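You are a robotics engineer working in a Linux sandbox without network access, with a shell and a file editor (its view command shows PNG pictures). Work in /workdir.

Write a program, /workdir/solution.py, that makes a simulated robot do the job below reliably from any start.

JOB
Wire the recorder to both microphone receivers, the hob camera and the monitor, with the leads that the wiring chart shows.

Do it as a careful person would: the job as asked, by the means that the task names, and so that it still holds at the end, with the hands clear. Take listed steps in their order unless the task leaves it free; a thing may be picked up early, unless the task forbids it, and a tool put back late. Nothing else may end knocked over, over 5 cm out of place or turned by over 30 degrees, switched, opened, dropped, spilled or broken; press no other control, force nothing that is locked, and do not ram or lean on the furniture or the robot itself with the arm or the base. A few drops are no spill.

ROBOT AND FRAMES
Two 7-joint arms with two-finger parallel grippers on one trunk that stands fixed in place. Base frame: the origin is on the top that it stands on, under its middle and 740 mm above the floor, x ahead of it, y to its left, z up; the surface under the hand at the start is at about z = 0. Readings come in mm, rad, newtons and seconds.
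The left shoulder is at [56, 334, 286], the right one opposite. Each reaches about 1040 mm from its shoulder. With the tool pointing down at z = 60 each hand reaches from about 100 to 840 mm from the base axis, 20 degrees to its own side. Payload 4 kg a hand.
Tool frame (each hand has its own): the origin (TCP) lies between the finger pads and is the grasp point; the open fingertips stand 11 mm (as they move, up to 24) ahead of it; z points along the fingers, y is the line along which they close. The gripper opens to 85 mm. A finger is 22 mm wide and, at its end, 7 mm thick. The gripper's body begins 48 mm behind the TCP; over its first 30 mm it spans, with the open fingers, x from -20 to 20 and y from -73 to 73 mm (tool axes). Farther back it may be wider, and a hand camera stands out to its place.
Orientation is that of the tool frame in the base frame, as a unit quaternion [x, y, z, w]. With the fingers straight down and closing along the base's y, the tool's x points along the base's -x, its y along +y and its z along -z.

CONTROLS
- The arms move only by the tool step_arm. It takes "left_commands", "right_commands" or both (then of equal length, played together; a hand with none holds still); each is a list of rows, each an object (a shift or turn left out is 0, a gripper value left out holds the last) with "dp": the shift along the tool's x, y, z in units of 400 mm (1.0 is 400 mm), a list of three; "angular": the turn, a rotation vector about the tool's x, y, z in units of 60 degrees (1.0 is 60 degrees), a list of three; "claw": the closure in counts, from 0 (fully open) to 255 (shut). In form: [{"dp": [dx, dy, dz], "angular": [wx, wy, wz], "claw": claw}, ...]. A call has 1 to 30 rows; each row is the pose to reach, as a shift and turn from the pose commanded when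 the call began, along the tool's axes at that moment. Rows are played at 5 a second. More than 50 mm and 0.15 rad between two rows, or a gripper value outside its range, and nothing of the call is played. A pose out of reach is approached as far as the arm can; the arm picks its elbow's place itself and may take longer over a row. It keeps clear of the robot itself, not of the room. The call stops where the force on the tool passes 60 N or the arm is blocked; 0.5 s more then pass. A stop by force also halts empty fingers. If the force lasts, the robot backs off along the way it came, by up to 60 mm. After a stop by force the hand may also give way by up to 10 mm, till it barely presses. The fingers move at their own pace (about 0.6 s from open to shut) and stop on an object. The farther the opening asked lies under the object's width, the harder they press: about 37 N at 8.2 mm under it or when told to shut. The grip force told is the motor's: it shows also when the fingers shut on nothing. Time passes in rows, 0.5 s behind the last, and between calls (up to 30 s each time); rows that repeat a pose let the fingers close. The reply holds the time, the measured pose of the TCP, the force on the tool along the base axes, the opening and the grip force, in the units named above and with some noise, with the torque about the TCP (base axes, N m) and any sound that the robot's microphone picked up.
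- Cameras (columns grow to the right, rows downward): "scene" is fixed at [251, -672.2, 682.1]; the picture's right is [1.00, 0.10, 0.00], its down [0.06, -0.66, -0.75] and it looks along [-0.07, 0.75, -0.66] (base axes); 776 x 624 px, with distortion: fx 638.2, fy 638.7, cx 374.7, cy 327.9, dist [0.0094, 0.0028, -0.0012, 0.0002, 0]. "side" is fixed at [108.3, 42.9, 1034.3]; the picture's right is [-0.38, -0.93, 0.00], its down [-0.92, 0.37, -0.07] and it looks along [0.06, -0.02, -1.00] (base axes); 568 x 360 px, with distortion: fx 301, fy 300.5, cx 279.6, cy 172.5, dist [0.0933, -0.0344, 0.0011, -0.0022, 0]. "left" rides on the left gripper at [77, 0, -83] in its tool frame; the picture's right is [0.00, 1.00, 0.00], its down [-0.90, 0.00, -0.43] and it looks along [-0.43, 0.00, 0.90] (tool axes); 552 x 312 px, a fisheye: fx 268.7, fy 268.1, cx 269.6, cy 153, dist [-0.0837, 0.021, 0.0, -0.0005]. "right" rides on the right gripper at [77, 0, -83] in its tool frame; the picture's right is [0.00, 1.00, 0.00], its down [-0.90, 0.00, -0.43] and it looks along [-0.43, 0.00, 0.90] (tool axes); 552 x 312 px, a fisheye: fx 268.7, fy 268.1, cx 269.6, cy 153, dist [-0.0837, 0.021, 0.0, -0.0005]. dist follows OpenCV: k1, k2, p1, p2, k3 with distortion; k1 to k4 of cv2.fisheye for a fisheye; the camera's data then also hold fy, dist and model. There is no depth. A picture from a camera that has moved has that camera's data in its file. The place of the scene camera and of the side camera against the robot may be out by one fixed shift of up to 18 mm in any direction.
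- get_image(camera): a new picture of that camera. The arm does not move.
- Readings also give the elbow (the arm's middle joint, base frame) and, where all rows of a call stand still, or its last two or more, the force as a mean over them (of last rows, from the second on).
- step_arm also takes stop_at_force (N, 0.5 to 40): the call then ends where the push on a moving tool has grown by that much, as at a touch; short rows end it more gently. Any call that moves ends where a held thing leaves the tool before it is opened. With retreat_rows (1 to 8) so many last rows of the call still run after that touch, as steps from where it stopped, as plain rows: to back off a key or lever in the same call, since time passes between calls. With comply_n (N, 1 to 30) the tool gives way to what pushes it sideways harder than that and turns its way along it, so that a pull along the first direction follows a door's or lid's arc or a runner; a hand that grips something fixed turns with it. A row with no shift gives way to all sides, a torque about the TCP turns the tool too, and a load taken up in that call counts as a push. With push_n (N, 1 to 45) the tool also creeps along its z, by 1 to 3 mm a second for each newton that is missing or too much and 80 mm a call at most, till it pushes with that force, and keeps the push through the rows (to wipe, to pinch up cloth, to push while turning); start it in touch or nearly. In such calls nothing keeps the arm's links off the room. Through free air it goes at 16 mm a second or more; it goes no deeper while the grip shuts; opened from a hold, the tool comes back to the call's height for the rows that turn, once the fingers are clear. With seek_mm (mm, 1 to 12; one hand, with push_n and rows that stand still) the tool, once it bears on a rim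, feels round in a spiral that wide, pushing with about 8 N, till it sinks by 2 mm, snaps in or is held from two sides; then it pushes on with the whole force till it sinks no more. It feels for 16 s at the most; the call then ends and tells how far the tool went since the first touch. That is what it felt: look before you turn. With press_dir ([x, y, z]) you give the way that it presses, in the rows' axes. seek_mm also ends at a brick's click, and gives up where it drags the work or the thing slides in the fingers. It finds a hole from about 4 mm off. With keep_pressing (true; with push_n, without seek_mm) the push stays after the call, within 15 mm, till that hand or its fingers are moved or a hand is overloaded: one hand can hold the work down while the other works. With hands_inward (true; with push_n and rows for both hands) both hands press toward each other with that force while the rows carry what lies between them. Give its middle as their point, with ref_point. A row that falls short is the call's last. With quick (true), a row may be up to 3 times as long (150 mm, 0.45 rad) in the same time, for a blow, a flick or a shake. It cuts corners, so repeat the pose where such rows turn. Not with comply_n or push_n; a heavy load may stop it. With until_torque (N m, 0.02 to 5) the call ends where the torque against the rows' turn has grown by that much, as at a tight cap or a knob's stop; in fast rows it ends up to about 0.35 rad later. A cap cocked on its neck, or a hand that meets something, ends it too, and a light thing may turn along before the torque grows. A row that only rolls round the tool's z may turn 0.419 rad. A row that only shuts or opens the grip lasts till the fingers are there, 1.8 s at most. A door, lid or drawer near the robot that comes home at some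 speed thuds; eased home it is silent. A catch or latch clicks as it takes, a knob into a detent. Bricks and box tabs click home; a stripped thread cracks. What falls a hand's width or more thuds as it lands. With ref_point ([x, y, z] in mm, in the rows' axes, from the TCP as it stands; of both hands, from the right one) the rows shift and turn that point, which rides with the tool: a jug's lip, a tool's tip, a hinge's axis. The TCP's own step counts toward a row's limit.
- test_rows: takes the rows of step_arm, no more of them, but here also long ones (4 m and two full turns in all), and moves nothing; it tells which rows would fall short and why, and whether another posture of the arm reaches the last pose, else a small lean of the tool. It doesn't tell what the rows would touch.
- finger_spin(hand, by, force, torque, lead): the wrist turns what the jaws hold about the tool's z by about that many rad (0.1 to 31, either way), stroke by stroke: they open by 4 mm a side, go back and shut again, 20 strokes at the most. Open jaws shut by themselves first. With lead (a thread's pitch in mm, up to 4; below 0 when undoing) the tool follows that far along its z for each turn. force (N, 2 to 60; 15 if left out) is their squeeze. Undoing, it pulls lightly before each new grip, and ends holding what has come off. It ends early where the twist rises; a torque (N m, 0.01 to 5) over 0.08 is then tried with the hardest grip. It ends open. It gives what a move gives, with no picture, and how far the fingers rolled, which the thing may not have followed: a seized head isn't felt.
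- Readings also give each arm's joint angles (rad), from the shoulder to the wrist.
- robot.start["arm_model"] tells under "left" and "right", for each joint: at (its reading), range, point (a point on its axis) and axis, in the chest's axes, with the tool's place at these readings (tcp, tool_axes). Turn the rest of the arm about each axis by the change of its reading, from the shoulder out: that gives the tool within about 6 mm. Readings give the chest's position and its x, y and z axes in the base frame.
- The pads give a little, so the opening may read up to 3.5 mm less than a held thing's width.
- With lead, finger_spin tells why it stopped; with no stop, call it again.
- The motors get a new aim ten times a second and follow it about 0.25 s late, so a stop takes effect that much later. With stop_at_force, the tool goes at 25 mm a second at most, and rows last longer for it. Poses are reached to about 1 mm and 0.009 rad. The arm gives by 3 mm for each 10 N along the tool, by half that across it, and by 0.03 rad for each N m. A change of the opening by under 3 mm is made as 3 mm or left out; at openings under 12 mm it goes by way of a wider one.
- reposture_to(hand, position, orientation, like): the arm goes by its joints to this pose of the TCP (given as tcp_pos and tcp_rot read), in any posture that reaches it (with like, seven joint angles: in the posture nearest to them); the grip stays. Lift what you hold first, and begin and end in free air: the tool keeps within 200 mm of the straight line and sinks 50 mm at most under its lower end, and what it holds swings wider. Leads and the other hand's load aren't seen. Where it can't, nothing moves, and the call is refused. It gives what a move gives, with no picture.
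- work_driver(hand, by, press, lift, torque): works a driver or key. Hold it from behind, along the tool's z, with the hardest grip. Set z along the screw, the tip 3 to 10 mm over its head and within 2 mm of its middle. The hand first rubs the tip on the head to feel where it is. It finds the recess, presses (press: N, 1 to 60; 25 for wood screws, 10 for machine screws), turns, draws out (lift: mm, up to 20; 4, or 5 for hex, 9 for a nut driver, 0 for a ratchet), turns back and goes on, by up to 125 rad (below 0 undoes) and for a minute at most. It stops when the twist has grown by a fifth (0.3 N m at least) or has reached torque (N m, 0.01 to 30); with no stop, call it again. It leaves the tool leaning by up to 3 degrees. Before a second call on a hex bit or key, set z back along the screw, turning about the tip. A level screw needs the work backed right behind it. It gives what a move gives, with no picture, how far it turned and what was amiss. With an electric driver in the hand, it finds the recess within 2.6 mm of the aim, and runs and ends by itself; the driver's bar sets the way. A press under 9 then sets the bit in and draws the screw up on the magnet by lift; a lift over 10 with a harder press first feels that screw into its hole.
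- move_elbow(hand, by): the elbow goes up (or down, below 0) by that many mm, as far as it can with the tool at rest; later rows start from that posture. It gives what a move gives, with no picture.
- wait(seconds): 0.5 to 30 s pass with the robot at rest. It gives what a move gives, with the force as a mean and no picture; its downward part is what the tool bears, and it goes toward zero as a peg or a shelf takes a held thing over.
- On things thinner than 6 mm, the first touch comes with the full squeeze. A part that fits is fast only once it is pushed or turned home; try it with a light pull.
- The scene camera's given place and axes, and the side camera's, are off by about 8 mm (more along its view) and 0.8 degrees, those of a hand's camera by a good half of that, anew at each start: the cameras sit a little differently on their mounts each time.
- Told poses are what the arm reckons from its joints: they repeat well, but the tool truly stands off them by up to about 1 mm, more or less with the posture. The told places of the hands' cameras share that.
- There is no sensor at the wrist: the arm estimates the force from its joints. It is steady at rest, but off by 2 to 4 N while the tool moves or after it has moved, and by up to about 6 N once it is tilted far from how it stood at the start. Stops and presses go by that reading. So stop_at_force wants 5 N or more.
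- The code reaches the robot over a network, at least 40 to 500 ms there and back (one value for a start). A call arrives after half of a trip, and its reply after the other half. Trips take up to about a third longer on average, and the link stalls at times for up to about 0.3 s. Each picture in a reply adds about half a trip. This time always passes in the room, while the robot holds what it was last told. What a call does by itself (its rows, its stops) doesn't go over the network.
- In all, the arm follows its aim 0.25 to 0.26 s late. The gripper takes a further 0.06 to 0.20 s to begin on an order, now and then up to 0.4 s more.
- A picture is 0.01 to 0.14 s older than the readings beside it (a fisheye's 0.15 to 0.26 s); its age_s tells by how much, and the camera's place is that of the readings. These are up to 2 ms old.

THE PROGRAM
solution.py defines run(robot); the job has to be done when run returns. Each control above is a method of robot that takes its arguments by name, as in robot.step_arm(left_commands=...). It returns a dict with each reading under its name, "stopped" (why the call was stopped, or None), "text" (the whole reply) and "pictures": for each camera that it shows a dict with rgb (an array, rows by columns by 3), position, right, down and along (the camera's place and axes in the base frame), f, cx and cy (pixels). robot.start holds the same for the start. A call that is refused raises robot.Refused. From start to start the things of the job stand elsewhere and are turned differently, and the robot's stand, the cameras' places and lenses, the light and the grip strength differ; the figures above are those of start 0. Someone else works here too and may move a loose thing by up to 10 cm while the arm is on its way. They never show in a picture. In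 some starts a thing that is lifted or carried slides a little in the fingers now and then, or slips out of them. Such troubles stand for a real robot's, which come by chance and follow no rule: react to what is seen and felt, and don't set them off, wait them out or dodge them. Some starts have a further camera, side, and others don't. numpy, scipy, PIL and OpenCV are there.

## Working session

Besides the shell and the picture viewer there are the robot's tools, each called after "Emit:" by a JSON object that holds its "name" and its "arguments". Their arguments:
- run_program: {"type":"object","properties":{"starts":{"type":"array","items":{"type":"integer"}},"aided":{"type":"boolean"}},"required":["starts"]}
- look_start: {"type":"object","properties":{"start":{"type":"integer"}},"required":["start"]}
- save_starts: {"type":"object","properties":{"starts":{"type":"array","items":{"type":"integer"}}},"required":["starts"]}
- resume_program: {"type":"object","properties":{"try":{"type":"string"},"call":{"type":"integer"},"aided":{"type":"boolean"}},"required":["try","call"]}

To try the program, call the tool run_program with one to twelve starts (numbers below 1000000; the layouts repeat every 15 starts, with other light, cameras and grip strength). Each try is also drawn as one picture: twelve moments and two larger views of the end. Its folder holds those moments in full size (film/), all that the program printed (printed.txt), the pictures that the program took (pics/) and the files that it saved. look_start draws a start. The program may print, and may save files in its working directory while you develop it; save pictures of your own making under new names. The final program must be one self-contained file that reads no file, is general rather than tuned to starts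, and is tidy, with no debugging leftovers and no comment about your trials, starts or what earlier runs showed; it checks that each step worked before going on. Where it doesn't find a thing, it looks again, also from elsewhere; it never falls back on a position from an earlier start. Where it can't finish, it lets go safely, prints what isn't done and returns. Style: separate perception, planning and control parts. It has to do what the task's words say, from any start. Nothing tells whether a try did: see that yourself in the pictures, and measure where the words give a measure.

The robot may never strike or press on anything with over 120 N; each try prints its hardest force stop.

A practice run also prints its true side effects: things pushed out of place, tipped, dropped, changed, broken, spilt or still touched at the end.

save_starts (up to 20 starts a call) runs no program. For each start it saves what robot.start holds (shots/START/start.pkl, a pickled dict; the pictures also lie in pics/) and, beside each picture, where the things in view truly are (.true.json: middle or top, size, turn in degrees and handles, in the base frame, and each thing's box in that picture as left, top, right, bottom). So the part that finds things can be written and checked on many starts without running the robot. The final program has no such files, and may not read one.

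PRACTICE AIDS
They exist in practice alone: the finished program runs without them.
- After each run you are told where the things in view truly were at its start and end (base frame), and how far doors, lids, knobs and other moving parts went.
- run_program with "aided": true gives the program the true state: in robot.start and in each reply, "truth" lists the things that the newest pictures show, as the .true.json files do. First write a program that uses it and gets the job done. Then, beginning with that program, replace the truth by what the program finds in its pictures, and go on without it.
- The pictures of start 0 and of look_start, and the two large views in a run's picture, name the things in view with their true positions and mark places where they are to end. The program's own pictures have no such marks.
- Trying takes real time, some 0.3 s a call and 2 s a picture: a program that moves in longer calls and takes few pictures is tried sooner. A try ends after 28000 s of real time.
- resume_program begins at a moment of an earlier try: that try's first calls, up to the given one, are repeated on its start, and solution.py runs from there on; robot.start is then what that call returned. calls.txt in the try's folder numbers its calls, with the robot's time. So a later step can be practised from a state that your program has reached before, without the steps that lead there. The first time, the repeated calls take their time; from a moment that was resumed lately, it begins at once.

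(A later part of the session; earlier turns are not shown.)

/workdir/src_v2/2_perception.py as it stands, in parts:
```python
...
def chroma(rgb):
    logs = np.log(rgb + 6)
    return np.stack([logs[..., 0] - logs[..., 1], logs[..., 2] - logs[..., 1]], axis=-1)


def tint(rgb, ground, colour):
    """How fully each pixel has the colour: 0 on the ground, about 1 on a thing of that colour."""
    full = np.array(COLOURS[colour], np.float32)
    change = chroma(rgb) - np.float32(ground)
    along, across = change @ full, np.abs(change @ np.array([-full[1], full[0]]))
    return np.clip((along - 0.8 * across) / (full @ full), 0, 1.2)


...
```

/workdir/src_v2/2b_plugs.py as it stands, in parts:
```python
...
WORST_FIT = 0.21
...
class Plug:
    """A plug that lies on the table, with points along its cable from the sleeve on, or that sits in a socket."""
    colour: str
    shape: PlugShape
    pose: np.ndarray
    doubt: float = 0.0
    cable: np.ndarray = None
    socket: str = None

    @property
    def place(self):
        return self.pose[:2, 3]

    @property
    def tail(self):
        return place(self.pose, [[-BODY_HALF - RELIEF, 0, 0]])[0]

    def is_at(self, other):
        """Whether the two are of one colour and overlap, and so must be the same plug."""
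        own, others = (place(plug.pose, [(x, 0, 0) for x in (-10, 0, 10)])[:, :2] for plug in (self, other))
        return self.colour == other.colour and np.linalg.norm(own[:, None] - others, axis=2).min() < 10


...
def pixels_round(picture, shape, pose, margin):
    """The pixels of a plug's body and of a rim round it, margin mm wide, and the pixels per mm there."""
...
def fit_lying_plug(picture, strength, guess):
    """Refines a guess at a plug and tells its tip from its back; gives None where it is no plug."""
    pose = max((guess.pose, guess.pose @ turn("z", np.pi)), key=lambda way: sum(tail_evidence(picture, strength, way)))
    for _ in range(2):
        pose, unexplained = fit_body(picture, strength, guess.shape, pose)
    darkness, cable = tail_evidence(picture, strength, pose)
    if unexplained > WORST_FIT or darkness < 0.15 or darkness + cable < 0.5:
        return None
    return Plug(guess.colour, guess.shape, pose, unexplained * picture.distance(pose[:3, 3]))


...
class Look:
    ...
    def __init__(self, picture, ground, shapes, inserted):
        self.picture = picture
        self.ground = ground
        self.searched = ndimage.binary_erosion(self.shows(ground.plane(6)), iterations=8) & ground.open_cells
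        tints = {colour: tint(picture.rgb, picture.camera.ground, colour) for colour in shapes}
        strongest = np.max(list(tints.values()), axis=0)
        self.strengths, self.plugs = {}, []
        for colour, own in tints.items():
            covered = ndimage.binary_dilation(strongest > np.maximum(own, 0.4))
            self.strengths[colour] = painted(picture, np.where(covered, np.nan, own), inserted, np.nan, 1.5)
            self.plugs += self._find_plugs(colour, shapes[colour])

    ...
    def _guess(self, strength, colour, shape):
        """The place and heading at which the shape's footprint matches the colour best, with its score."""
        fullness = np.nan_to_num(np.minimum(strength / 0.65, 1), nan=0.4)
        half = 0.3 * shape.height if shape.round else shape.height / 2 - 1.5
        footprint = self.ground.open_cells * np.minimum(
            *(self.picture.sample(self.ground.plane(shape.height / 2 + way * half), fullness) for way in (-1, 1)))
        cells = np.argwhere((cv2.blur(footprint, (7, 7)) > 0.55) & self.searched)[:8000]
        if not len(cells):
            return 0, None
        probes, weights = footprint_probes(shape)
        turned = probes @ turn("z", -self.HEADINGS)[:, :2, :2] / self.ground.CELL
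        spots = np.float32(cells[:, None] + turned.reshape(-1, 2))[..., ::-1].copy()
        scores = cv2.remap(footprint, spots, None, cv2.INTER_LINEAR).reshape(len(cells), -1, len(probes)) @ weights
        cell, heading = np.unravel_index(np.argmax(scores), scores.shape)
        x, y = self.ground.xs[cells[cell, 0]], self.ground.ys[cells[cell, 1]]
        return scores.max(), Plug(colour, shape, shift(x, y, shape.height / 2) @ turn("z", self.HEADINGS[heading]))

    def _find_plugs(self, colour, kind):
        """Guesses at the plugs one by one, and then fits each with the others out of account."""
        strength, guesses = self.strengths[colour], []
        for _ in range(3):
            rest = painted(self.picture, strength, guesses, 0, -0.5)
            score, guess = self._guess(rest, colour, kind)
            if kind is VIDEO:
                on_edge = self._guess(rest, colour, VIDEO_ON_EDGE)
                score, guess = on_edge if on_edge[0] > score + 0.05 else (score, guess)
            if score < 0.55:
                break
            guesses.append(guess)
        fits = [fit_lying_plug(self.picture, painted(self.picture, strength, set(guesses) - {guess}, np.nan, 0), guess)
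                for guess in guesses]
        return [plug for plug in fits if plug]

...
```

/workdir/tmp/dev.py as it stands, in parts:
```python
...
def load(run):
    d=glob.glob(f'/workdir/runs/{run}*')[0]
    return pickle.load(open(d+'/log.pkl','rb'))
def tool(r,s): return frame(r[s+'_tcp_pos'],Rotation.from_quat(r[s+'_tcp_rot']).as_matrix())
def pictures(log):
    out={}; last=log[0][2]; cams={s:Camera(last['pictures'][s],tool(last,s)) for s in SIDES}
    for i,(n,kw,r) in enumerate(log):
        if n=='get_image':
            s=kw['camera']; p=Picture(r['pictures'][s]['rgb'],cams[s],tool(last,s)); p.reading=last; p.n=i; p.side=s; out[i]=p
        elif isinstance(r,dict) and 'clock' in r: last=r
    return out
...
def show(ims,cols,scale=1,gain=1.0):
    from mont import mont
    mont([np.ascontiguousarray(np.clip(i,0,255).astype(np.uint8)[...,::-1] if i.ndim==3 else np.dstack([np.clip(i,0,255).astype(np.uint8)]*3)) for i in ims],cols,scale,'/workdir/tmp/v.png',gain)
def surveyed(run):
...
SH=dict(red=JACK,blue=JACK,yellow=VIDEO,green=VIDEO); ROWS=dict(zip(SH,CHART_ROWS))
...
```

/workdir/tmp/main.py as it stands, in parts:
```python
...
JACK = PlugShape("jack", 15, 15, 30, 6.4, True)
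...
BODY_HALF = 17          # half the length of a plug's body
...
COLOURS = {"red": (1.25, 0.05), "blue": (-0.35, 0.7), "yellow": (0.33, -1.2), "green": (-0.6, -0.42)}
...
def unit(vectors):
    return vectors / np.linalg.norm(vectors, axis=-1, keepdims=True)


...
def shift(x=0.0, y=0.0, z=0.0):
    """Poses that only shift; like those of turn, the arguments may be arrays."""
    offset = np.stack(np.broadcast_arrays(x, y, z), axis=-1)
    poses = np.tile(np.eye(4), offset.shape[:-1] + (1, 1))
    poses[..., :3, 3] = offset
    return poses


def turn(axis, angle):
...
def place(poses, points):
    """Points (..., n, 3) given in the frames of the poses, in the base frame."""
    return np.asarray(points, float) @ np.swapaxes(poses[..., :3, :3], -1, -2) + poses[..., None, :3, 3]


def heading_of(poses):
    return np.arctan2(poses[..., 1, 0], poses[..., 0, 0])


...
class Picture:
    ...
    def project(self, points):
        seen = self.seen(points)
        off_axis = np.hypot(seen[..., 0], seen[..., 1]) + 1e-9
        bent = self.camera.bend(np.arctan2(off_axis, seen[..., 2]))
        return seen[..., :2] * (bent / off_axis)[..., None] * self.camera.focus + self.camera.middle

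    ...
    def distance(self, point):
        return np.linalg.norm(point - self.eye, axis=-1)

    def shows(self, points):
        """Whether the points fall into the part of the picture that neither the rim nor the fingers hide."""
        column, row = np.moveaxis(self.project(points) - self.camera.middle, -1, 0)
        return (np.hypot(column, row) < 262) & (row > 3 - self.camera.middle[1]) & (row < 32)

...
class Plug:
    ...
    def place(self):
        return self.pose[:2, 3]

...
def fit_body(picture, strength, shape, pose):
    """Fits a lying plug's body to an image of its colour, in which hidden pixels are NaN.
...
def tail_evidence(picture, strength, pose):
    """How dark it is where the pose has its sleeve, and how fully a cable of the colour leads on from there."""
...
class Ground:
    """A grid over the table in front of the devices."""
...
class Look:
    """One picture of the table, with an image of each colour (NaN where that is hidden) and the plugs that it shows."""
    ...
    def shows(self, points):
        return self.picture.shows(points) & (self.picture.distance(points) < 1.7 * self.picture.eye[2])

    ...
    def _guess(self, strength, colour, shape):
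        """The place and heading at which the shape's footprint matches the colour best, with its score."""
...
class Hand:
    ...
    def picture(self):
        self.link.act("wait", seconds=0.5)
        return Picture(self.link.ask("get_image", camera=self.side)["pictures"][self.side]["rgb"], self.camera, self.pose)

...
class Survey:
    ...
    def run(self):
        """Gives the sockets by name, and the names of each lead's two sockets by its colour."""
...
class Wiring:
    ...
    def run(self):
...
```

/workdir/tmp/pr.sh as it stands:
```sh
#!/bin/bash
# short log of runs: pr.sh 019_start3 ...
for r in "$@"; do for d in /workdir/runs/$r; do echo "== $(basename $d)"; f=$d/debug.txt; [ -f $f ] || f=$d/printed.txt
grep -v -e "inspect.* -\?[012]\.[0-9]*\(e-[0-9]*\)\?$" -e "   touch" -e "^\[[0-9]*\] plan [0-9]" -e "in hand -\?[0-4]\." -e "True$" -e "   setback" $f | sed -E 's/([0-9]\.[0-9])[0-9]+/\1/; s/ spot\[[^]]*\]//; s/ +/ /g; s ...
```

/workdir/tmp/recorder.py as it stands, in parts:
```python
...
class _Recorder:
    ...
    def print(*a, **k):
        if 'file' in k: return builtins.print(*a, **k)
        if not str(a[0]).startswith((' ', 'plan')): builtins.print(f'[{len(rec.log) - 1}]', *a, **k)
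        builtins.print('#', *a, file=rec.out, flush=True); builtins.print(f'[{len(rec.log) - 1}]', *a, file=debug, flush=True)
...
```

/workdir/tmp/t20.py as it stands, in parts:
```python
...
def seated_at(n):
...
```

View /workdir/tmp/v.png

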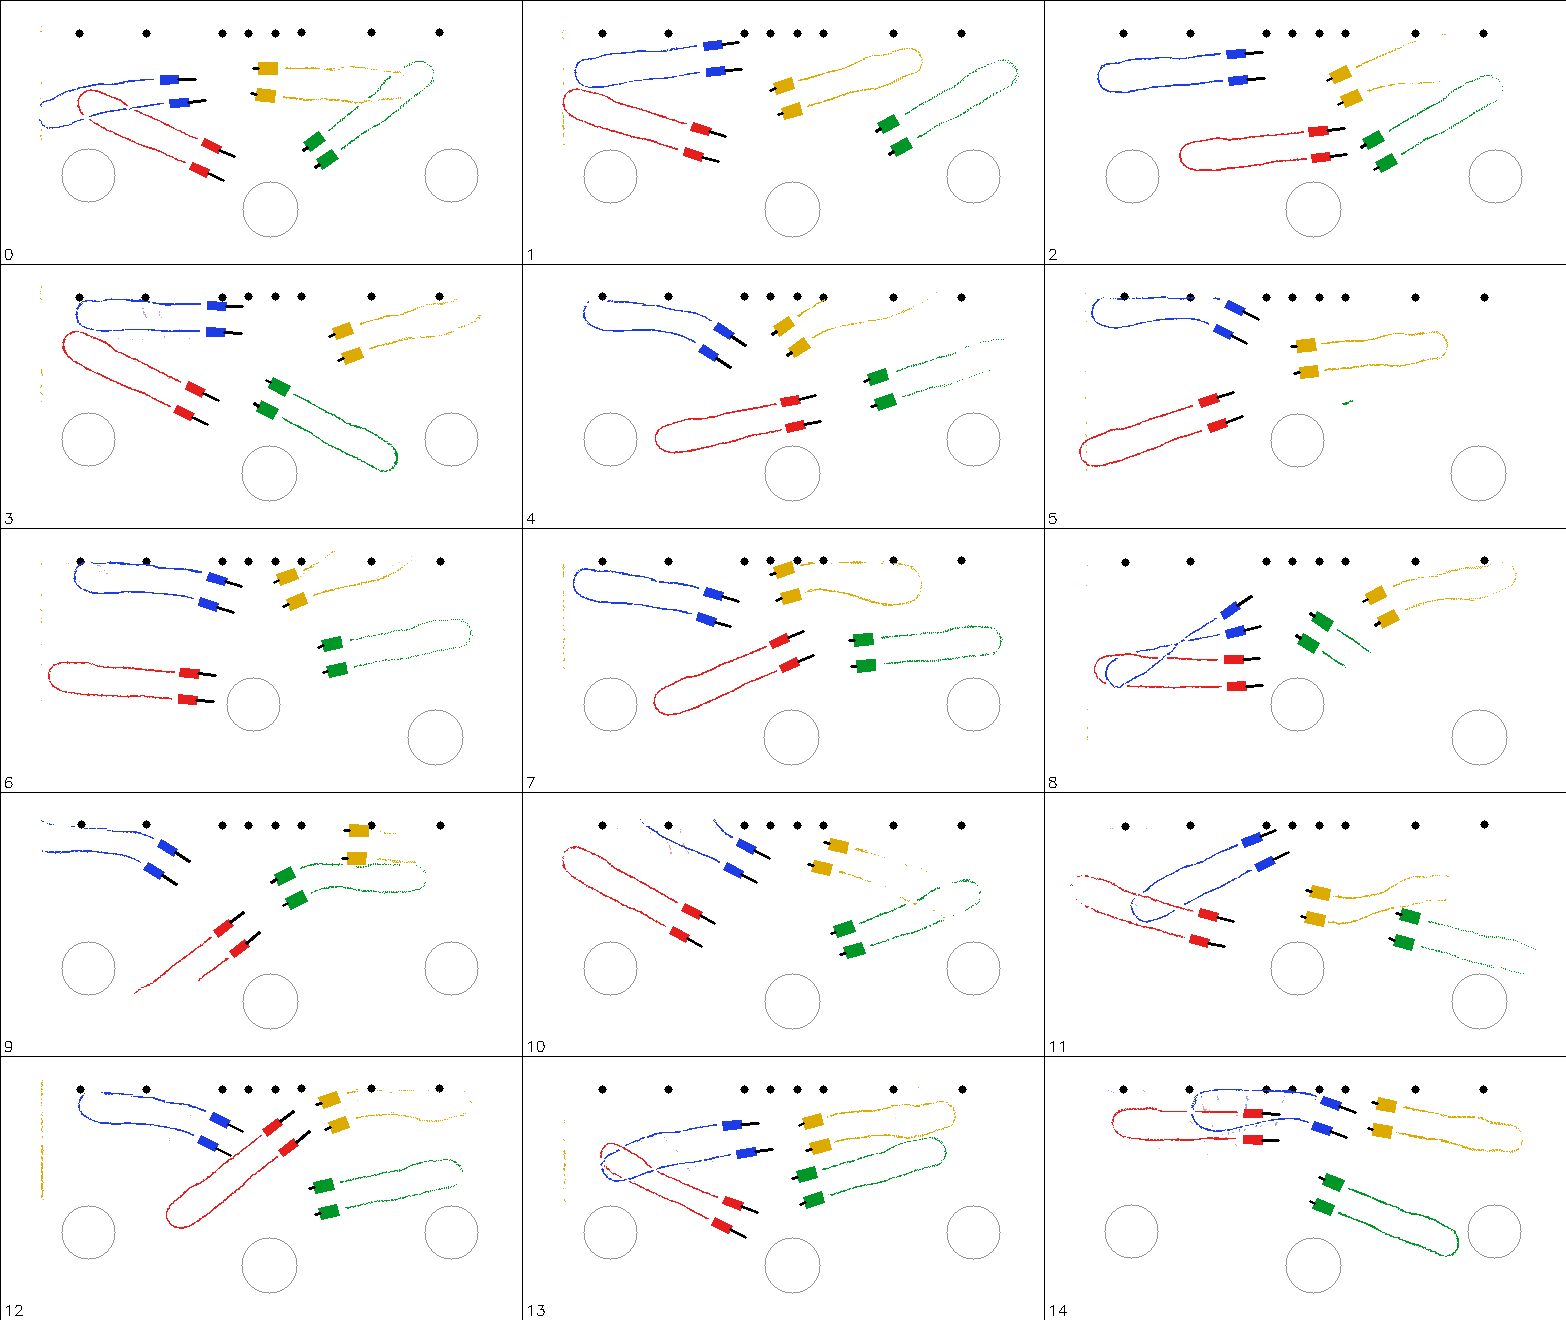

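```bash
cd /workdir/tmp && cat > t34.py <<'EOF'
# zoom of pictures round a place: t34.py run:n,n,n:x,y ...
from dev import *
ims=[]
for a in sys.argv[1:]:
    r,ns,xy=a.split(':'); P=pictures(load(r)); x,y=map(float,xy.split(','))
    lo,hi=map(int,ns.split('-'))
    for n,p in P.items():
        if lo<=n<=hi and len(ims)<18:
            u,v=p.project(np.array([x,y,6.])); h=int(270*70/p.distance(np.array([x,y,6.])))
            if not p.shows(np.array([[x,y,6.]]))[0]: continue
            im=cv2.getRectSubPix(p.rgb.astype(np.float32),(2*h,2*h),(float(u),float(v)))
            im=np.ascontiguousarray(np.clip(cv2.resize(im,(260,260),interpolation=cv2.INTER_CUBIC)*1.4,0,255).astype(np.uint8)); cv2.putText(im,f'{r[-2:]}:{n}',(3,255),0,0.5,(255,0,255),1); ims.append(im)
show(ims,6,1.0,1.0)
EOF
grep -n get_im ../runs/024_start56/trace.txt | awk '{print $1}' | cut -d: -f2 | tr '\n' ' ' | cut -c1-600; echo; ./pr.sh 024_start36 | head -60 | cut -c1-150; python t34.py 024_start56:715-763:115,140 024_start49:400-443:115,-150 024_start36:255-310:130,140
```

```text
10 19 25 31 37 42 48 56 59 62 71 78 84 93 101 106 110 120 141 150 157 176 180 189 208 212 219 237 241 250 269 273 280 300 304 313 332 336 342 361 365 374 394 398 405 415 423 431 435 440 456 460 466 482 485 489 494 503 511 515 518 522 526 531 540 548 552 562 572 581 589 593 603 609 625 628 636 645 653 656 660 669 673 677 680 688 693 698 707 715 718 722 726 733 742 745 752 763 772 775 779 783 787 790 797 802 806 811 819 826 829 833 837 841 844 851 856 860 864 868 875 883 886 893 904 911 919 923 928 932 938 945 950 953 959 964 968 972 976 983 988 991 998 1005 1012 1016 1024 1028 1032 1037 1042 10

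== 024_start36
[84] -> 9.3 l blue cable plug[286 397] h-108 hand80 tilt0 open20 -> [182 572] h80
[88] height 1.3
[90] width 3.4
[112] -> 6.3 l blue cable plug[173 514] h-110 hand-99 tilt10 open20 -> [211 643] h-99
[116] height 1.2
[118] width 3.4
[137] -> 0.5 l blue body plug[200 577] h-108 hand-108 tilt10 open28 -> HOST h0
[141] height 0.5
[143] width 14.8
[165] -> 3.6 l blue body plug[155 574] h-91 hand-91 tilt0 open28 -> MIC 2 h0
[169] height 0.9
[171] width 14.8
[231] No look with the left hand: the left arm did not arrive (stopped (left hand): the force on the tool passed its limit at 60 N (the readings are f
[236] -> 3.1 l red body plug[ 67 447] h-94 hand-94 tilt30 open28 -> CHEF h0
[240] height 0.8
[242] width 14.8
[297] plan NONE
[347] plan NONE
[366] -> 9.1 r yellow ENDS plug[290 272] h112 hand14 tilt12 open55 -> [200 158] h-6
[370] height 0
[372] width 35.0
[395] -> 2.4 l yellow body plug[243 255] h111 hand111 tilt10 open34 -> CAMERA h0
[399] height 0.0
[401] width 21.3
[426] -> 7.3 l yellow cable plug[193 147] h120 hand124 tilt10 open20 -> [233 57] h124
[430] height 1.1
[432] width 2.7
[453] -> 7.3 l yellow body plug[190 122] h140 hand125 tilt20 open41 -> [218 147] h100
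[457] height -0.4
[459] width 12.5
[462] The yellow lead: the fingers hold 12.5 mm instead of 21.0 mm.
[476] -> 6.4 l yellow edge plug[194 115] h140 hand140 tilt15 open25 -> [211 115] h140
[480] height 0
[482] width 12.5
[502] -> 6.4 l yellow edge plug[205 144] h138 hand138 tilt15 open25 -> [226 204] h38
[506] height 0
[508] width 15.2
[512] The yellow lead: the fingers hold 15.2 mm instead of 12.0 mm.
[524] -> 6.6 l yellow body plug[203 144] h140 hand-40 tilt-20 open34 -> [223 137] h-60
[528] height 0.1
[530] width 23.2
[533] The yellow lead: the fingers hold 23.2 mm instead of 21.0 mm.
[546] -> 9.6 l yellow edge plug[203 144] h140 hand170 tilt10 open42 -> [221 181] h40
[550] height 0
[552] width 0.0
[555] The yellow lead: the fingers hold 0.0 mm instead of 12.0 mm.
[570] -> 6.5 l yellow edge plug[219 182] h129 hand129 tilt15 open25 -> [242 241] h29
[574] height 0
[576] width 14.4
[580] The yellow lead: the fingers hold 14.4 mm instead of 12.0 mm.
[594] -> 6.5 l yellow cable plug[219 180] h130 hand-56 tilt-10 open20 -> [216 114] h-56
[598] height 1.1
[600] width 3.0
[618] -> 8.5 l yellow cable plug[194 152] h137 hand-31 tilt0 open20 -> [235 86] h-31
[622] height 1.0
[624] width 2.7
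[646] -> 5.7 r yellow body plug[193 114] h146 hand-34 tilt-10 open29 -> CAM h-180
[650] height 0.9
[652] width 22.8
```

View /workdir/tmp/v.png

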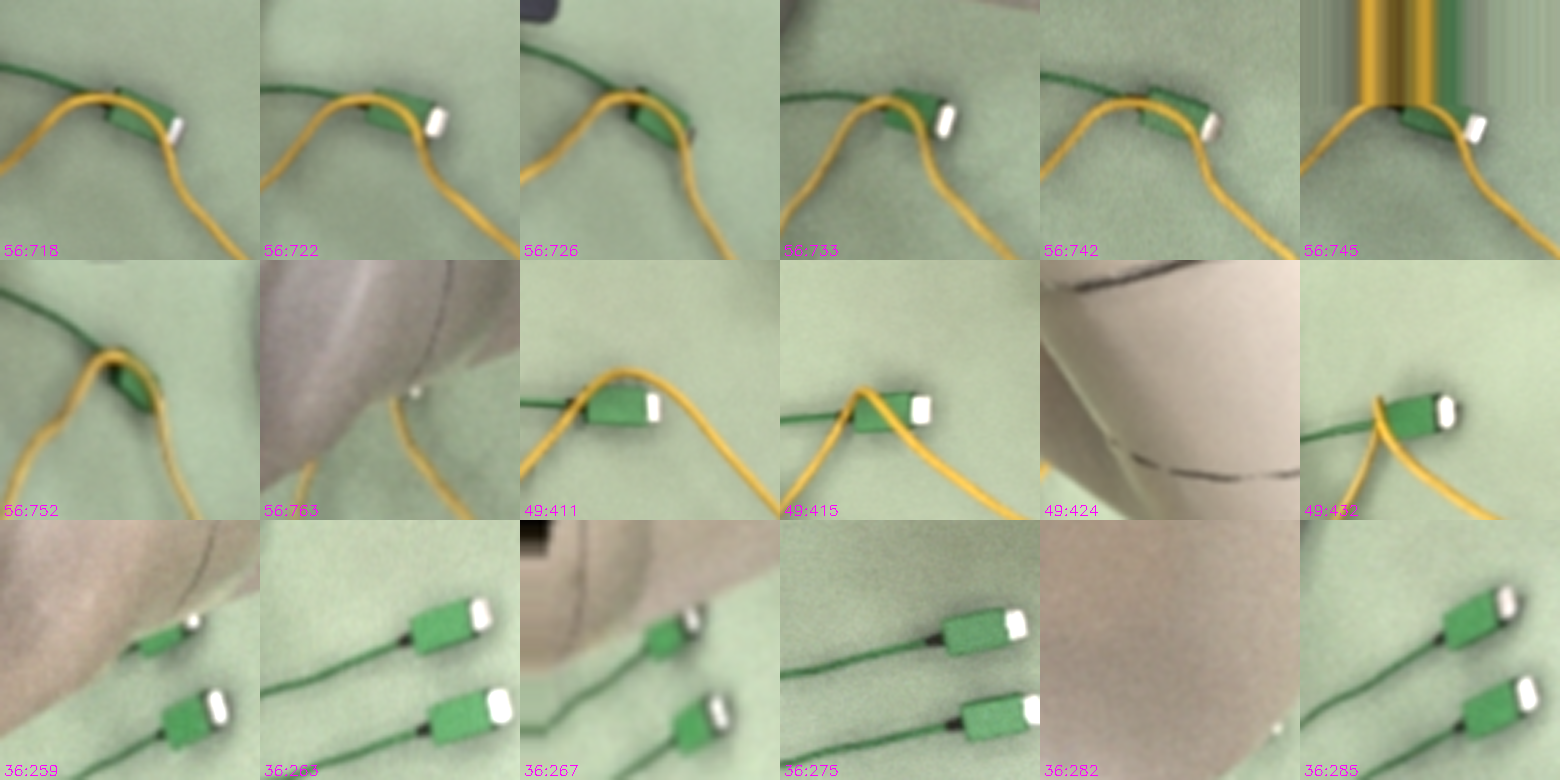

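```bash
cd /workdir/tmp && cat > t35.py <<'EOF'
# stages of plug detection: t35.py run:lo-hi:colour
import sys; A=sys.argv[1:]
from dev import *
for a in A:
    r,ns,c=a.split(':'); lo,hi=map(int,ns.split('-'))
    sys.argv=['t20',r]; import importlib, t20; importlib.reload(t20)
    N=t20.N; G=Ground(N)
    for n,p in t20.P.items():
        if not lo<=n<=hi: continue
        L=Look(p,G,SH,t20.seated_at(n).values()); s=L.strengths[c]
        score,g=L._guess(s,c,SH[c])
        if g is None: print(r,n,'none'); continue
        pose=g.pose
        ev=[tail_evidence(p,s,w) for w in (pose,pose@turn('z',np.pi))]
        pose=max((g.pose,g.pose@turn('z',np.pi)),key=lambda w:sum(tail_evidence(p,s,w)))
        for _ in range(2): pose,u=fit_body(p,s,g.shape,pose)
        print(r,n,'d',int(p.distance(pose[:3,3])),'score',round(float(score),2),pose[:2,3].round(),round(np.degrees(heading_of(pose))),'unexpl',round(u,2),np.round(ev,2).tolist(),np.round(tail_evidence(p,s,pose),2),[ (q.place.round().tolist(),round(np.degrees(heading_of(q.pose)))) for q in L.plugs if q.colour==c])
EOF
python t35.py 024_start56:715-763:green 024_start49:400-443:green 024_start36:255-297:red; python t34.py 024_start36:255-297:110,440
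```

```text
024_start56 715 none
024_start56 718 none
024_start56 722 d 408 score 0.29 [109. 142.] 76 unexpl 0.17 [[0.25, 0.27000001072883606], [-0.5, 0.0]] [0.26 0.32] []
024_start56 726 d 465 score 0.37 [110. 145.] 75 unexpl 0.13 [[0.550000011920929, 0.3100000023841858], [0.25, 0.009999999776482582]] [0.2  0.34] []
024_start56 733 d 473 score 0.26 [107. 141.] 73 unexpl 0.14 [[0.2800000011920929, 0.0], [0.10999999940395355, 0.0]] [-0.08  0.29] []
024_start56 742 none
024_start56 745 none
024_start56 752 d 600 score 0.29 [114. 142.] -121 unexpl 0.17 [[0.09000000357627869, 0.0], [0.2199999988079071, 0.0]] [0.23 0.  ] []
024_start56 763 none
024_start49 403 d 203 score 0.17 [ 286. -185.] 81 unexpl 0.4 [[0.1899999976158142, 0.009999999776482582], [-0.1899999976158142, 0.019999999552965164]] [0.16 0.01] []
024_start49 411 d 414 score 0.61 [ 126. -167.] 91 unexpl 0.08 [[0.41999998688697815, 0.5099999904632568], [-0.5699999928474426, 0.12999999523162842]] [0.36 0.53] [([126.0, -167.0], 91)]
024_start49 415 d 401 score 0.42 [ 125. -167.] 93 unexpl 0.15 [[0.3799999952316284, 0.49000000953674316], [-0.5199999809265137, 0.0]] [0.23 0.46] []
024_start49 424 none
024_start49 432 d 469 score 0.62 [ 126. -171.] 90 unexpl 0.06 [[0.18000000715255737, 0.4300000071525574], [0.029999999329447746, 0.0]] [0.25 0.44] [([126.0, -171.0], 90)]
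024_start36 255 none
024_start36 259 d 390 score 0.6 [118. 441.] -113 unexpl 0.25 [[-0.029999999329447746, 0.05000000074505806], [0.7099999785423279, 0.5]] [0.7  0.51] []
024_start36 263 d 398 score 0.6 [118. 443.] -113 unexpl 0.24 [[-0.10000000149011612, 0.03999999910593033], [0.6800000071525574, 0.46000000834465027]] [0.67 0.45] []
024_start36 267 d 463 score 0.42 [118. 439.] -113 unexpl 0.22 [[0.11999999731779099, 0.05999999865889549], [0.6600000262260437, 0.46000000834465027]] [0.63 0.47] []
024_start36 275 none
024_start36 282 d 388 score 0.59 [118. 442.] -112 unexpl 0.25 [[-0.25999999046325684, 0.03999999910593033], [0.6499999761581421, 0.44999998807907104]] [0.67 0.44] []
024_start36 285 d 375 score 0.62 [118. 442.] -113 unexpl 0.25 [[0.019999999552965164, 0.03999999910593033], [0.7099999785423279, 0.5199999809265137]] [0.71 0.5 ] []
024_start36 290 d 497 score 0.29 [161. 582.] -71 unexpl 0.25 [[0.23999999463558197, 0.029999999329447746], [0.28999999165534973, 0.07999999821186066]] [0.25 0.02] []
024_start36 297 d 586 score 0.37 [119. 452.] -93 unexpl 0.12 [[0.20999999344348907, 0.009999999776482582], [0.23999999463558197, 0.10999999940395355]] [-0.11  0.08] []
```

View /workdir/tmp/v.png

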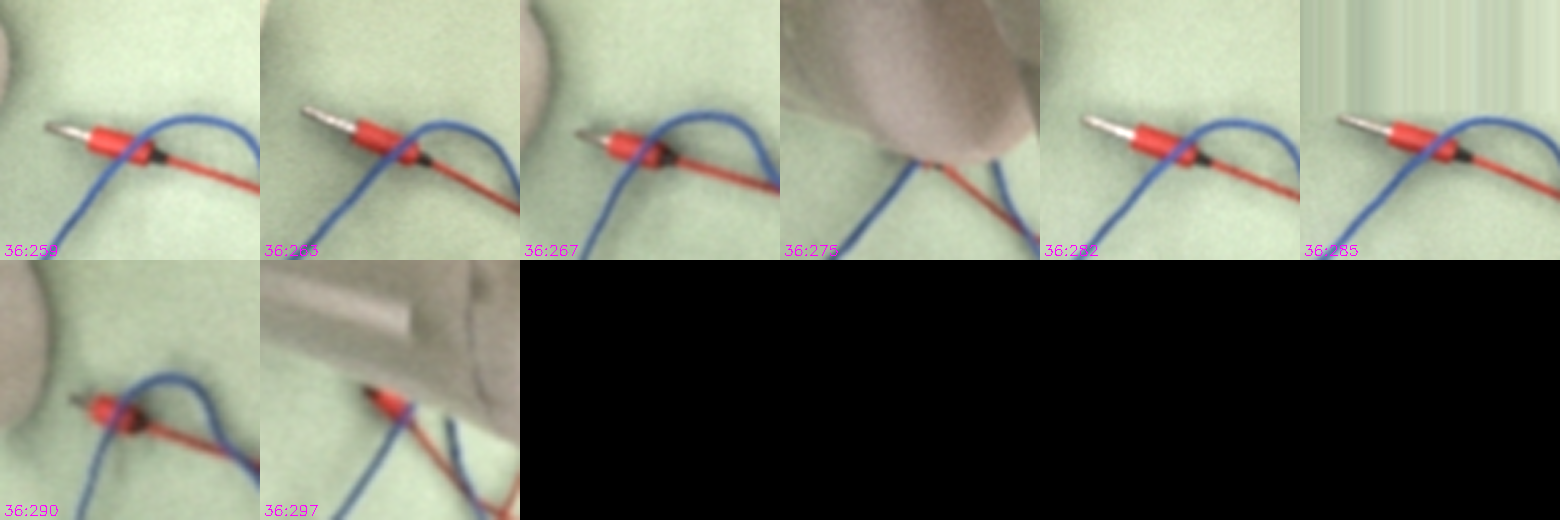

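```bash
cd /workdir && sed -n 1,110p src/2_perception.py; cd tmp; cat t30.py; python t30.py 2>&1 | tail -40
```

```text
# ======================================================================================
# Perception: pictures, sockets and the chart
# ======================================================================================

class Camera:
    """A hand's fisheye camera. Its mount and its colour cast are refined during the survey."""

    def __init__(self, shot, tool):
        left, _, right = np.linalg.svd(np.array([shot["right"], shot["down"], shot["along"]], float).T)
        self.told_mount = self.mount = inverse(tool) @ frame(shot["position"], left @ right)
        self.focus = np.array([shot["f"], shot.get("fy", shot["f"])], float)
        self.middle = np.array([shot["cx"], shot["cy"]], float)
        self.lens = np.array(shot["dist"][:4], float)
        self.ground = np.zeros(2)       # the chroma of the table top

    def bend(self, angle):
        """How far from the picture's middle a ray at this angle falls, in focal lengths."""
        return angle * np.polyval([*self.lens[::-1], 1], angle ** 2)


class Picture:
    """A picture of a hand's camera, with the pose that the tool had."""

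    def __init__(self, rgb, camera, tool):
        self.rgb = np.asarray(rgb, np.float32)
        self.camera = camera
        self.tool = tool

    @property
    def pose(self):
        return self.tool @ self.camera.mount

    @property
    def eye(self):
        return self.pose[:3, 3]

    def seen(self, points):
        return (np.asarray(points, float) - self.eye) @ self.pose[:3, :3]

    def project(self, points):
        seen = self.seen(points)
        off_axis = np.hypot(seen[..., 0], seen[..., 1]) + 1e-9
        bent = self.camera.bend(np.arctan2(off_axis, seen[..., 2]))
        return seen[..., :2] * (bent / off_axis)[..., None] * self.camera.focus + self.camera.middle

    def rays(self, pixels):
        """The directions in which the pixels look."""
        outward = (pixels - self.camera.middle) / self.camera.focus + 1e-9
        angles = np.linspace(0, 1.4, 200)
        angle = np.interp(np.linalg.norm(outward, axis=1), self.camera.bend(angles), angles)[:, None]
        return np.hstack([np.sin(angle) * unit(outward), np.cos(angle)]) @ self.pose[:3, :3].T

    def distance(self, point):
        return np.linalg.norm(point - self.eye, axis=-1)

    def shows(self, points):
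        """Whether the points fall into the part of the picture that neither the rim nor the fingers hide."""
        column, row = np.moveaxis(self.project(points) - self.camera.middle, -1, 0)
        return (np.hypot(column, row) < 262) & (row > 3 - self.camera.middle[1]) & (row < 32)

    def sample(self, points, image=None):
        """The image's values at a two-dimensional array of points."""
        pixels = self.project(points).astype(np.float32)
        return cv2.remap(self.rgb if image is None else image, pixels, None, cv2.INTER_LINEAR)


def chroma(rgb):
    logs = np.log(rgb + 6)
    return np.stack([logs[..., 0] - logs[..., 1], logs[..., 2] - logs[..., 1]], axis=-1)


def tint(rgb, ground, colour):
    """How fully each pixel has the colour: 0 on the ground, about 1 on a thing of that colour."""
    full = np.array(COLOURS[colour], np.float32)
    change = chroma(rgb) - np.float32(ground)
    along, across = change @ full, np.abs(change @ np.array([-full[1], full[0]]))
    return np.clip((along - 0.8 * across) / (full @ full), 0, 1.2)


def upright_plane(x, ys, zs):
    """Points of a plane that faces the robot, with a row for each height."""
    return np.stack(np.broadcast_arrays(x, np.asarray(ys)[None, :], np.asarray(zs)[:, None]), axis=-1)


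def level_plane(xs, ys, z):
    return np.stack(np.broadcast_arrays(np.asarray(xs)[:, None], np.asarray(ys)[None, :], z), axis=-1)


@dataclass
class Sighting:
    """A socket's plate, seen in one picture along a ray of the camera's frame."""
    picture: Picture
    ray: np.ndarray
    shape: PlugShape
    score: float

    @property
    def direction(self):
        return self.picture.pose[:3, :3] @ self.ray

    @property
    def point(self):
        eye, direction = self.picture.eye, self.direction
        return eye + direction * (SOCKET_HEIGHT - eye[2]) / direction[2]

    @property
    def sharpness(self):
        """Pixels for each mm of the plate's face, roughly."""
        return self.picture.camera.focus[0] * self.direction[0] / self.picture.distance(self.point)
import glob,re,numpy as np
pat=re.compile(r'\[(\d+)\]\s+(plan|->) \S+ (\w) (\w+) (\w+) plug\[\s*(\S+?)\.?\s+(\S+?)\.?\s*\] h(\S+) spot\[\s*(\S+?)\.?\s+(\S+?)\.?\s*\] hand(\S+) .*-> (.*) h\S+$')
for f in sorted(glob.glob('/workdir/runs/02[34]*/debug.txt')):
    L=[pat.match(l.strip()) for l in open(f)]; L=[m for m in L if m and m[2]=='->']
    for a,b in zip(L,L[1:]):
        if a[5]=='cable' and a[4]==b[4] and int(b[1])-int(a[1])>15:
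            p=np.array([float(a[6]),float(a[7])]); s=np.array([float(a[9]),float(a[10])]); e=np.array([float(v) for v in a[12].strip('[]').split()]); q=np.array([float(b[6]),float(b[7])])
            h=np.radians(float(a[8])); R=np.array([[np.cos(h),np.sin(h)],[-np.sin(h),np.cos(h)]])
            d=np.linalg.norm(s-p); pull=e-s
            c=p.copy(); g=s.copy()
            for _ in range(50): g=g+pull/50; c=g+d*(c-g)/np.linalg.norm(c-g)
            hc=np.degrees(np.arctan2(*(c-g)[::-1])); w=lambda x:(x+180)%360-180
            print(f.split('/')[3][4:],a[1],a[4][0],f'len{d:.0f} pull',(R@pull).round(),'actual',(R@(q-p)).round(),round(w(float(b[8])-float(a[8]))),' chain',(R@(c-p)).round(),round(w(hc-float(a[8]))))
start37 180 r len77 pull [-56.  42.] actual [-27.  49.] 14  chain [-62.  16.] -22
start42 214 y len115 pull [ 11. 135.] actual [ 29. 119.] 8  chain [-48.  49.] -62
start36 84 b len57 pull [ -77. -151.] actual [ -76. -144.] -2  chain [-105. -104.] 59
start36 112 b len61 pull [-73.  -6.] actual [-68.   4.] 2  chain [-73.  -4.] 4
start36 426 y len51 pull [-47.  11.] actual [-20.  15.] 20  chain [-47.   4.] -8
start36 594 y len40 pull [-8. 45.] actual [-5. 37.] 7  chain [-22.  14.] -49
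start36 618 y len37 pull [-38.  23.] actual [-25.  28.] 9  chain [-40.   8.] -20
start36 887 y len68 pull [-14. 101.] actual [ 6. 92.] 15  chain [-49.  46.] -61
start36 935 y len47 pull [-33.  30.] actual [ 1. 27.] 16  chain [-38.  10.] -24
start36 1052 y len37 pull [-10. -69.] actual [-1. -3.] -3  chain [-32. -34.] 66
start36 1389 y len37 pull [-37.  24.] actual [-27.  18.] -12  chain [-40.  10.] -23
start36 1430 y len47 pull [-28.  35.] actual [ 4. 31.] 11  chain [-34.  11.] -29
start36 1562 y len37 pull [ -2. -45.] actual [-2. -4.] -8  chain [-18. -14.] 56
start36 1628 y len36 pull [ -5. -44.] actual [ -4. -47.] -7  chain [-20. -15.] 54
start36 1765 y len68 pull [-38.  63.] actual [-28.  38.] -12  chain [-54.  31.] -42
start44 103 b len189 pull [  44. -164.] actual [-27. -64.] 45  chain [-52. -63.] 65
start47 160 r len77 pull [-69.  13.] actual [-6. 17.] -4  chain [-69.   5.] -7
start48 100 b len66 pull [-42. -91.] actual [-13. -15.] 23  chain [-66. -46.] 50
start48 122 b len47 pull [-33. -30.] actual [-14.  -2.] 14  chain [-38. -12.] 27
start48 373 g len97 pull [-54. -84.] actual [-18. -59.] 13  chain [-73. -32.] 36
start49 153 r len78 pull [-68.  15.] actual [-64.  22.] 2  chain [-69.   5.] -7
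start49 205 r len77 pull [-26.  97.] actual [-14.  96.] 1  chain [-55.  39.] -52
start49 444 g len53 pull [  4. 170.] actual [ 14. 179.] -153  chain [-46. 118.] -86
start54 166 r len57 pull [-66.  24.] actual [ 2. 68.] 10  chain [-68.  11.] -14
start54 324 y len42 pull [-29.  94.] actual [-33. 103.] 18  chain [-53.  61.] -66
start55 331 g len47 pull [-27. -36.] actual [-23. -33.] 2  chain [-34. -12.] 32
start56 440 r len140 pull [-159.  -69.] actual [-154.  -48.] 8  chain [-165.  -32.] 17
start56 466 r len77 pull [-61.  34.] actual [-53.  38.] -2  chain [-64.  12.] -17
start56 609 y len125 pull [-112.  -75.] actual [-106.  -61.] -8  chain [-122.  -49.] 27
```

```bash
cd /workdir && cp -r src src_v2b 2>/dev/null; python - <<'EOF'
import re
p='src/2_perception.py'; s=open(p).read()
old=s[s.index('def tint(rgb'):s.index('def upright_plane')]
new='''def tint(rgb, ground, colour):
    """How fully each pixel has the colour: 0 on the ground, about 1 on a thing of that colour."""
    full = np.array(COLOURS[colour], np.float32)
    along = (chroma(rgb) - np.float32(ground)) @ unit(full)
    return np.clip((along - 0.8 * foreign_tint(rgb, ground, colour)) / np.linalg.norm(full), 0, 1.2)


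def foreign_tint(rgb, ground, colour):
    """How far each pixel's chroma is from any mixture of the colour and the ground."""
    red, blue = unit(np.array(COLOURS[colour], np.float32))
    return np.abs((chroma(rgb) - np.float32(ground)) @ np.array([-blue, red]))


'''
s=s.replace(old,new); open(p,'w').write(s)
p='src/2b_plugs.py'; s=open(p).read()
s=s.replace('''    cable: np.ndarray = None
    socket: str = None
''','''    sure: bool = True       # not so for one that is partly covered, and shows only some marks of a plug
    cable: np.ndarray = None
    socket: str = None
''')
s=s.replace('''    if unexplained > WORST_FIT or darkness < 0.15 or darkness + cable < 0.5:
        return None
    return Plug(guess.colour, guess.shape, pose, unexplained * picture.distance(pose[:3, 3]))
''','''    sure = guess.sure and unexplained < WORST_FIT and darkness > 0.15 and darkness + cable > 0.5
    if sure or unexplained < 1.5 * WORST_FIT and cable > 0.2:
        return Plug(guess.colour, guess.shape, pose, unexplained * picture.distance(pose[:3, 3]), sure)
    return None
''')
s=s.replace('''            covered = ndimage.binary_dilation(strongest > np.maximum(own, 0.4))
''','''            mixed = (foreign_tint(picture.rgb, picture.camera.ground, colour) > 0.3) & (own < 0.5)
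            covered = ndimage.binary_dilation(strongest > np.maximum(own, 0.4))
            covered |= mixed & ndimage.binary_dilation(covered, iterations=6)
''')
s=s.replace('''        cells = np.argwhere((cv2.blur(footprint, (7, 7)) > 0.55) & self.searched)[:8000]''','''        cells = np.argwhere((cv2.blur(footprint, (7, 7)) > 0.46) & self.searched)[:8000]''')
s=s.replace('''        return scores.max(), Plug(colour, shape, shift(x, y, shape.height / 2) @ turn("z", self.HEADINGS[heading]))''','''        pose = shift(x, y, shape.height / 2) @ turn("z", self.HEADINGS[heading])
        return scores.max(), Plug(colour, shape, pose, sure=scores.max() > 0.55)''')
s=s.replace('''            if score < 0.55:
                break
''','''            if score < 0.22 or not guess.sure and self._hidden_share(strength, guess) < 0.2:
                break
''')
s=s.replace('''    def _find_plugs(self, colour, kind):''','''    def _hidden_share(self, strength, plug):
        columns, rows = pixels_round(self.picture, plug.shape, plug.pose, -1)[0].T
        return np.isnan(strength[rows, columns]).mean() if len(rows) else 0

    def _find_plugs(self, colour, kind):''')
open(p,'w').write(s)
EOF
cd tmp; cat > t36.py <<'EOF'
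# detection regression: old (src_v2) against new
import sys; A=sys.argv[1:]
from dev import *
import types,re
old=types.ModuleType('old'); sys.modules['old']=old
exec(''.join(open(f).read() for f in sorted(glob.glob('/workdir/src_v2/[1-5]*.py'))),old.__dict__)
OSH={c:(old.JACK if s is JACK else old.VIDEO) for c,s in SH.items()}
COL={n:c for c,ns in ROWS.items() for n in ns}
for a in A:
    run,*rng=a.split(':'); lo,hi=map(int,rng[0].split('-')) if rng else (0,9999)
    P,N=surveyed(run); G=Ground(N); d=glob.glob(f'/workdir/runs/{run}*')[0]
    ins=[m for m in (re.match(r'\[(\d+)\]\s+inspect (.*) (\S+)$',l) for l in open(d+'/debug.txt')) if m]
    tot=0
    for p in P[6:]:
        if not lo<=p.n<=hi or abs(p.tool[2,2])<.6: continue
        S={}
        for m in ins:
            if int(m[1])<=p.n:
                if m[3]=='None': S.pop(m[2],None)
                else: S[m[2]]=Plug(COL[m[2]],N[m[2]].shape,N[m[2]].pose@shift(-BODY_HALF),socket=m[2])
        if p.tool[2,3]<85 : continue
        new=Look(p,G,SH,S.values()).plugs; was=old.Look(p,G,OSH,S.values()).plugs; tot+=len(was)
        f=lambda g:f"{g.colour[0]}{g.shape.width}{g.place.round().astype(int).tolist()}h{np.degrees(heading_of(g.pose)):.0f}d{p.distance(g.pose[:3,3]):.0f}"
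        out=[('NEW ' if g.sure else 'glimpse ')+f(g) for g in new if not g.sure or not any(g.is_at(o) for o in was)]+['LOST '+f(o) for o in was if not any(g.is_at(o) and g.sure for g in new)]
        if out: print(run[4:],p.n,' | '.join(out))
    print(run,'total',tot)
EOF
(python t36.py 024_start56:430-770 024_start49:250-450 > o1.txt &  python t36.py 024_start36:60-480 024_start44:200-330 024_start54:200-450 > o2.txt; wait); cat o1.txt o2.txt
```

```text
start56 482 glimpse y21[197, 287]h81d562 | glimpse y21[150, 297]h78d547
start56 518 glimpse y21[150, 296]h78d576
start56 552 glimpse r15[183, 401]h152d392
start56 603 glimpse r15[184, 401]h152d393
start56 656 glimpse y21[110, 140]h73d408 | glimpse g21[110, 140]h80d408
start56 660 glimpse y21[109, 142]h77d397
start56 669 glimpse r15[183, 402]h153d393 | glimpse y21[109, 139]h74d473 | glimpse g21[108, 139]h79d473
start56 680 glimpse g12[111, 140]h79d379
start56 693 glimpse g21[111, 139]h76d602
start56 698 glimpse y21[108, 146]h79d221 | glimpse g21[108, 146]h77d221 | LOST g21[108, 146]h77d221
start56 718 glimpse g21[109, 144]h74d396
start56 722 glimpse y21[110, 142]h72d409 | glimpse g21[109, 142]h75d409
start56 726 glimpse g21[109, 145]h74d466
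start56 733 glimpse g21[107, 141]h73d474
start56 752 glimpse g21[110, 142]h71d601
024_start56 total 69
start49 263 NEW g21[171, -152]h108d226 | glimpse g21[125, -166]h108d254
start49 341 glimpse g21[125, -169]h94d393
start49 349 glimpse y21[123, -175]h130d413 | glimpse g21[126, -167]h94d414
start49 353 glimpse g21[127, -172]h93d471
start49 370 glimpse y21[125, -167]h91d407 | glimpse g21[125, -167]h95d407
start49 373 glimpse g21[126, -167]h92d388
start49 380 glimpse g21[126, -175]h94d598 | LOST g21[126, -174]h94d598
start49 386 glimpse y21[124, -179]h132d220 | glimpse g21[124, -165]h92d226
start49 411 glimpse y21[122, -174]h129d413
start49 415 glimpse g21[125, -167]h93d402
start49 444 glimpse y21[124, -167]h89d191 | glimpse g21[124, -167]h91d191
024_start49 total 32Traceback (most recent call last):
  File "/workdir/tmp/t36.py", line 3, in <module>
    from dev import *
  File "/workdir/tmp/dev.py", line 6, in <module>
    np.set_printoptions(precision=2,suppress=True,linewidth=180)
    ^^
NameError: name 'np' is not defined
```

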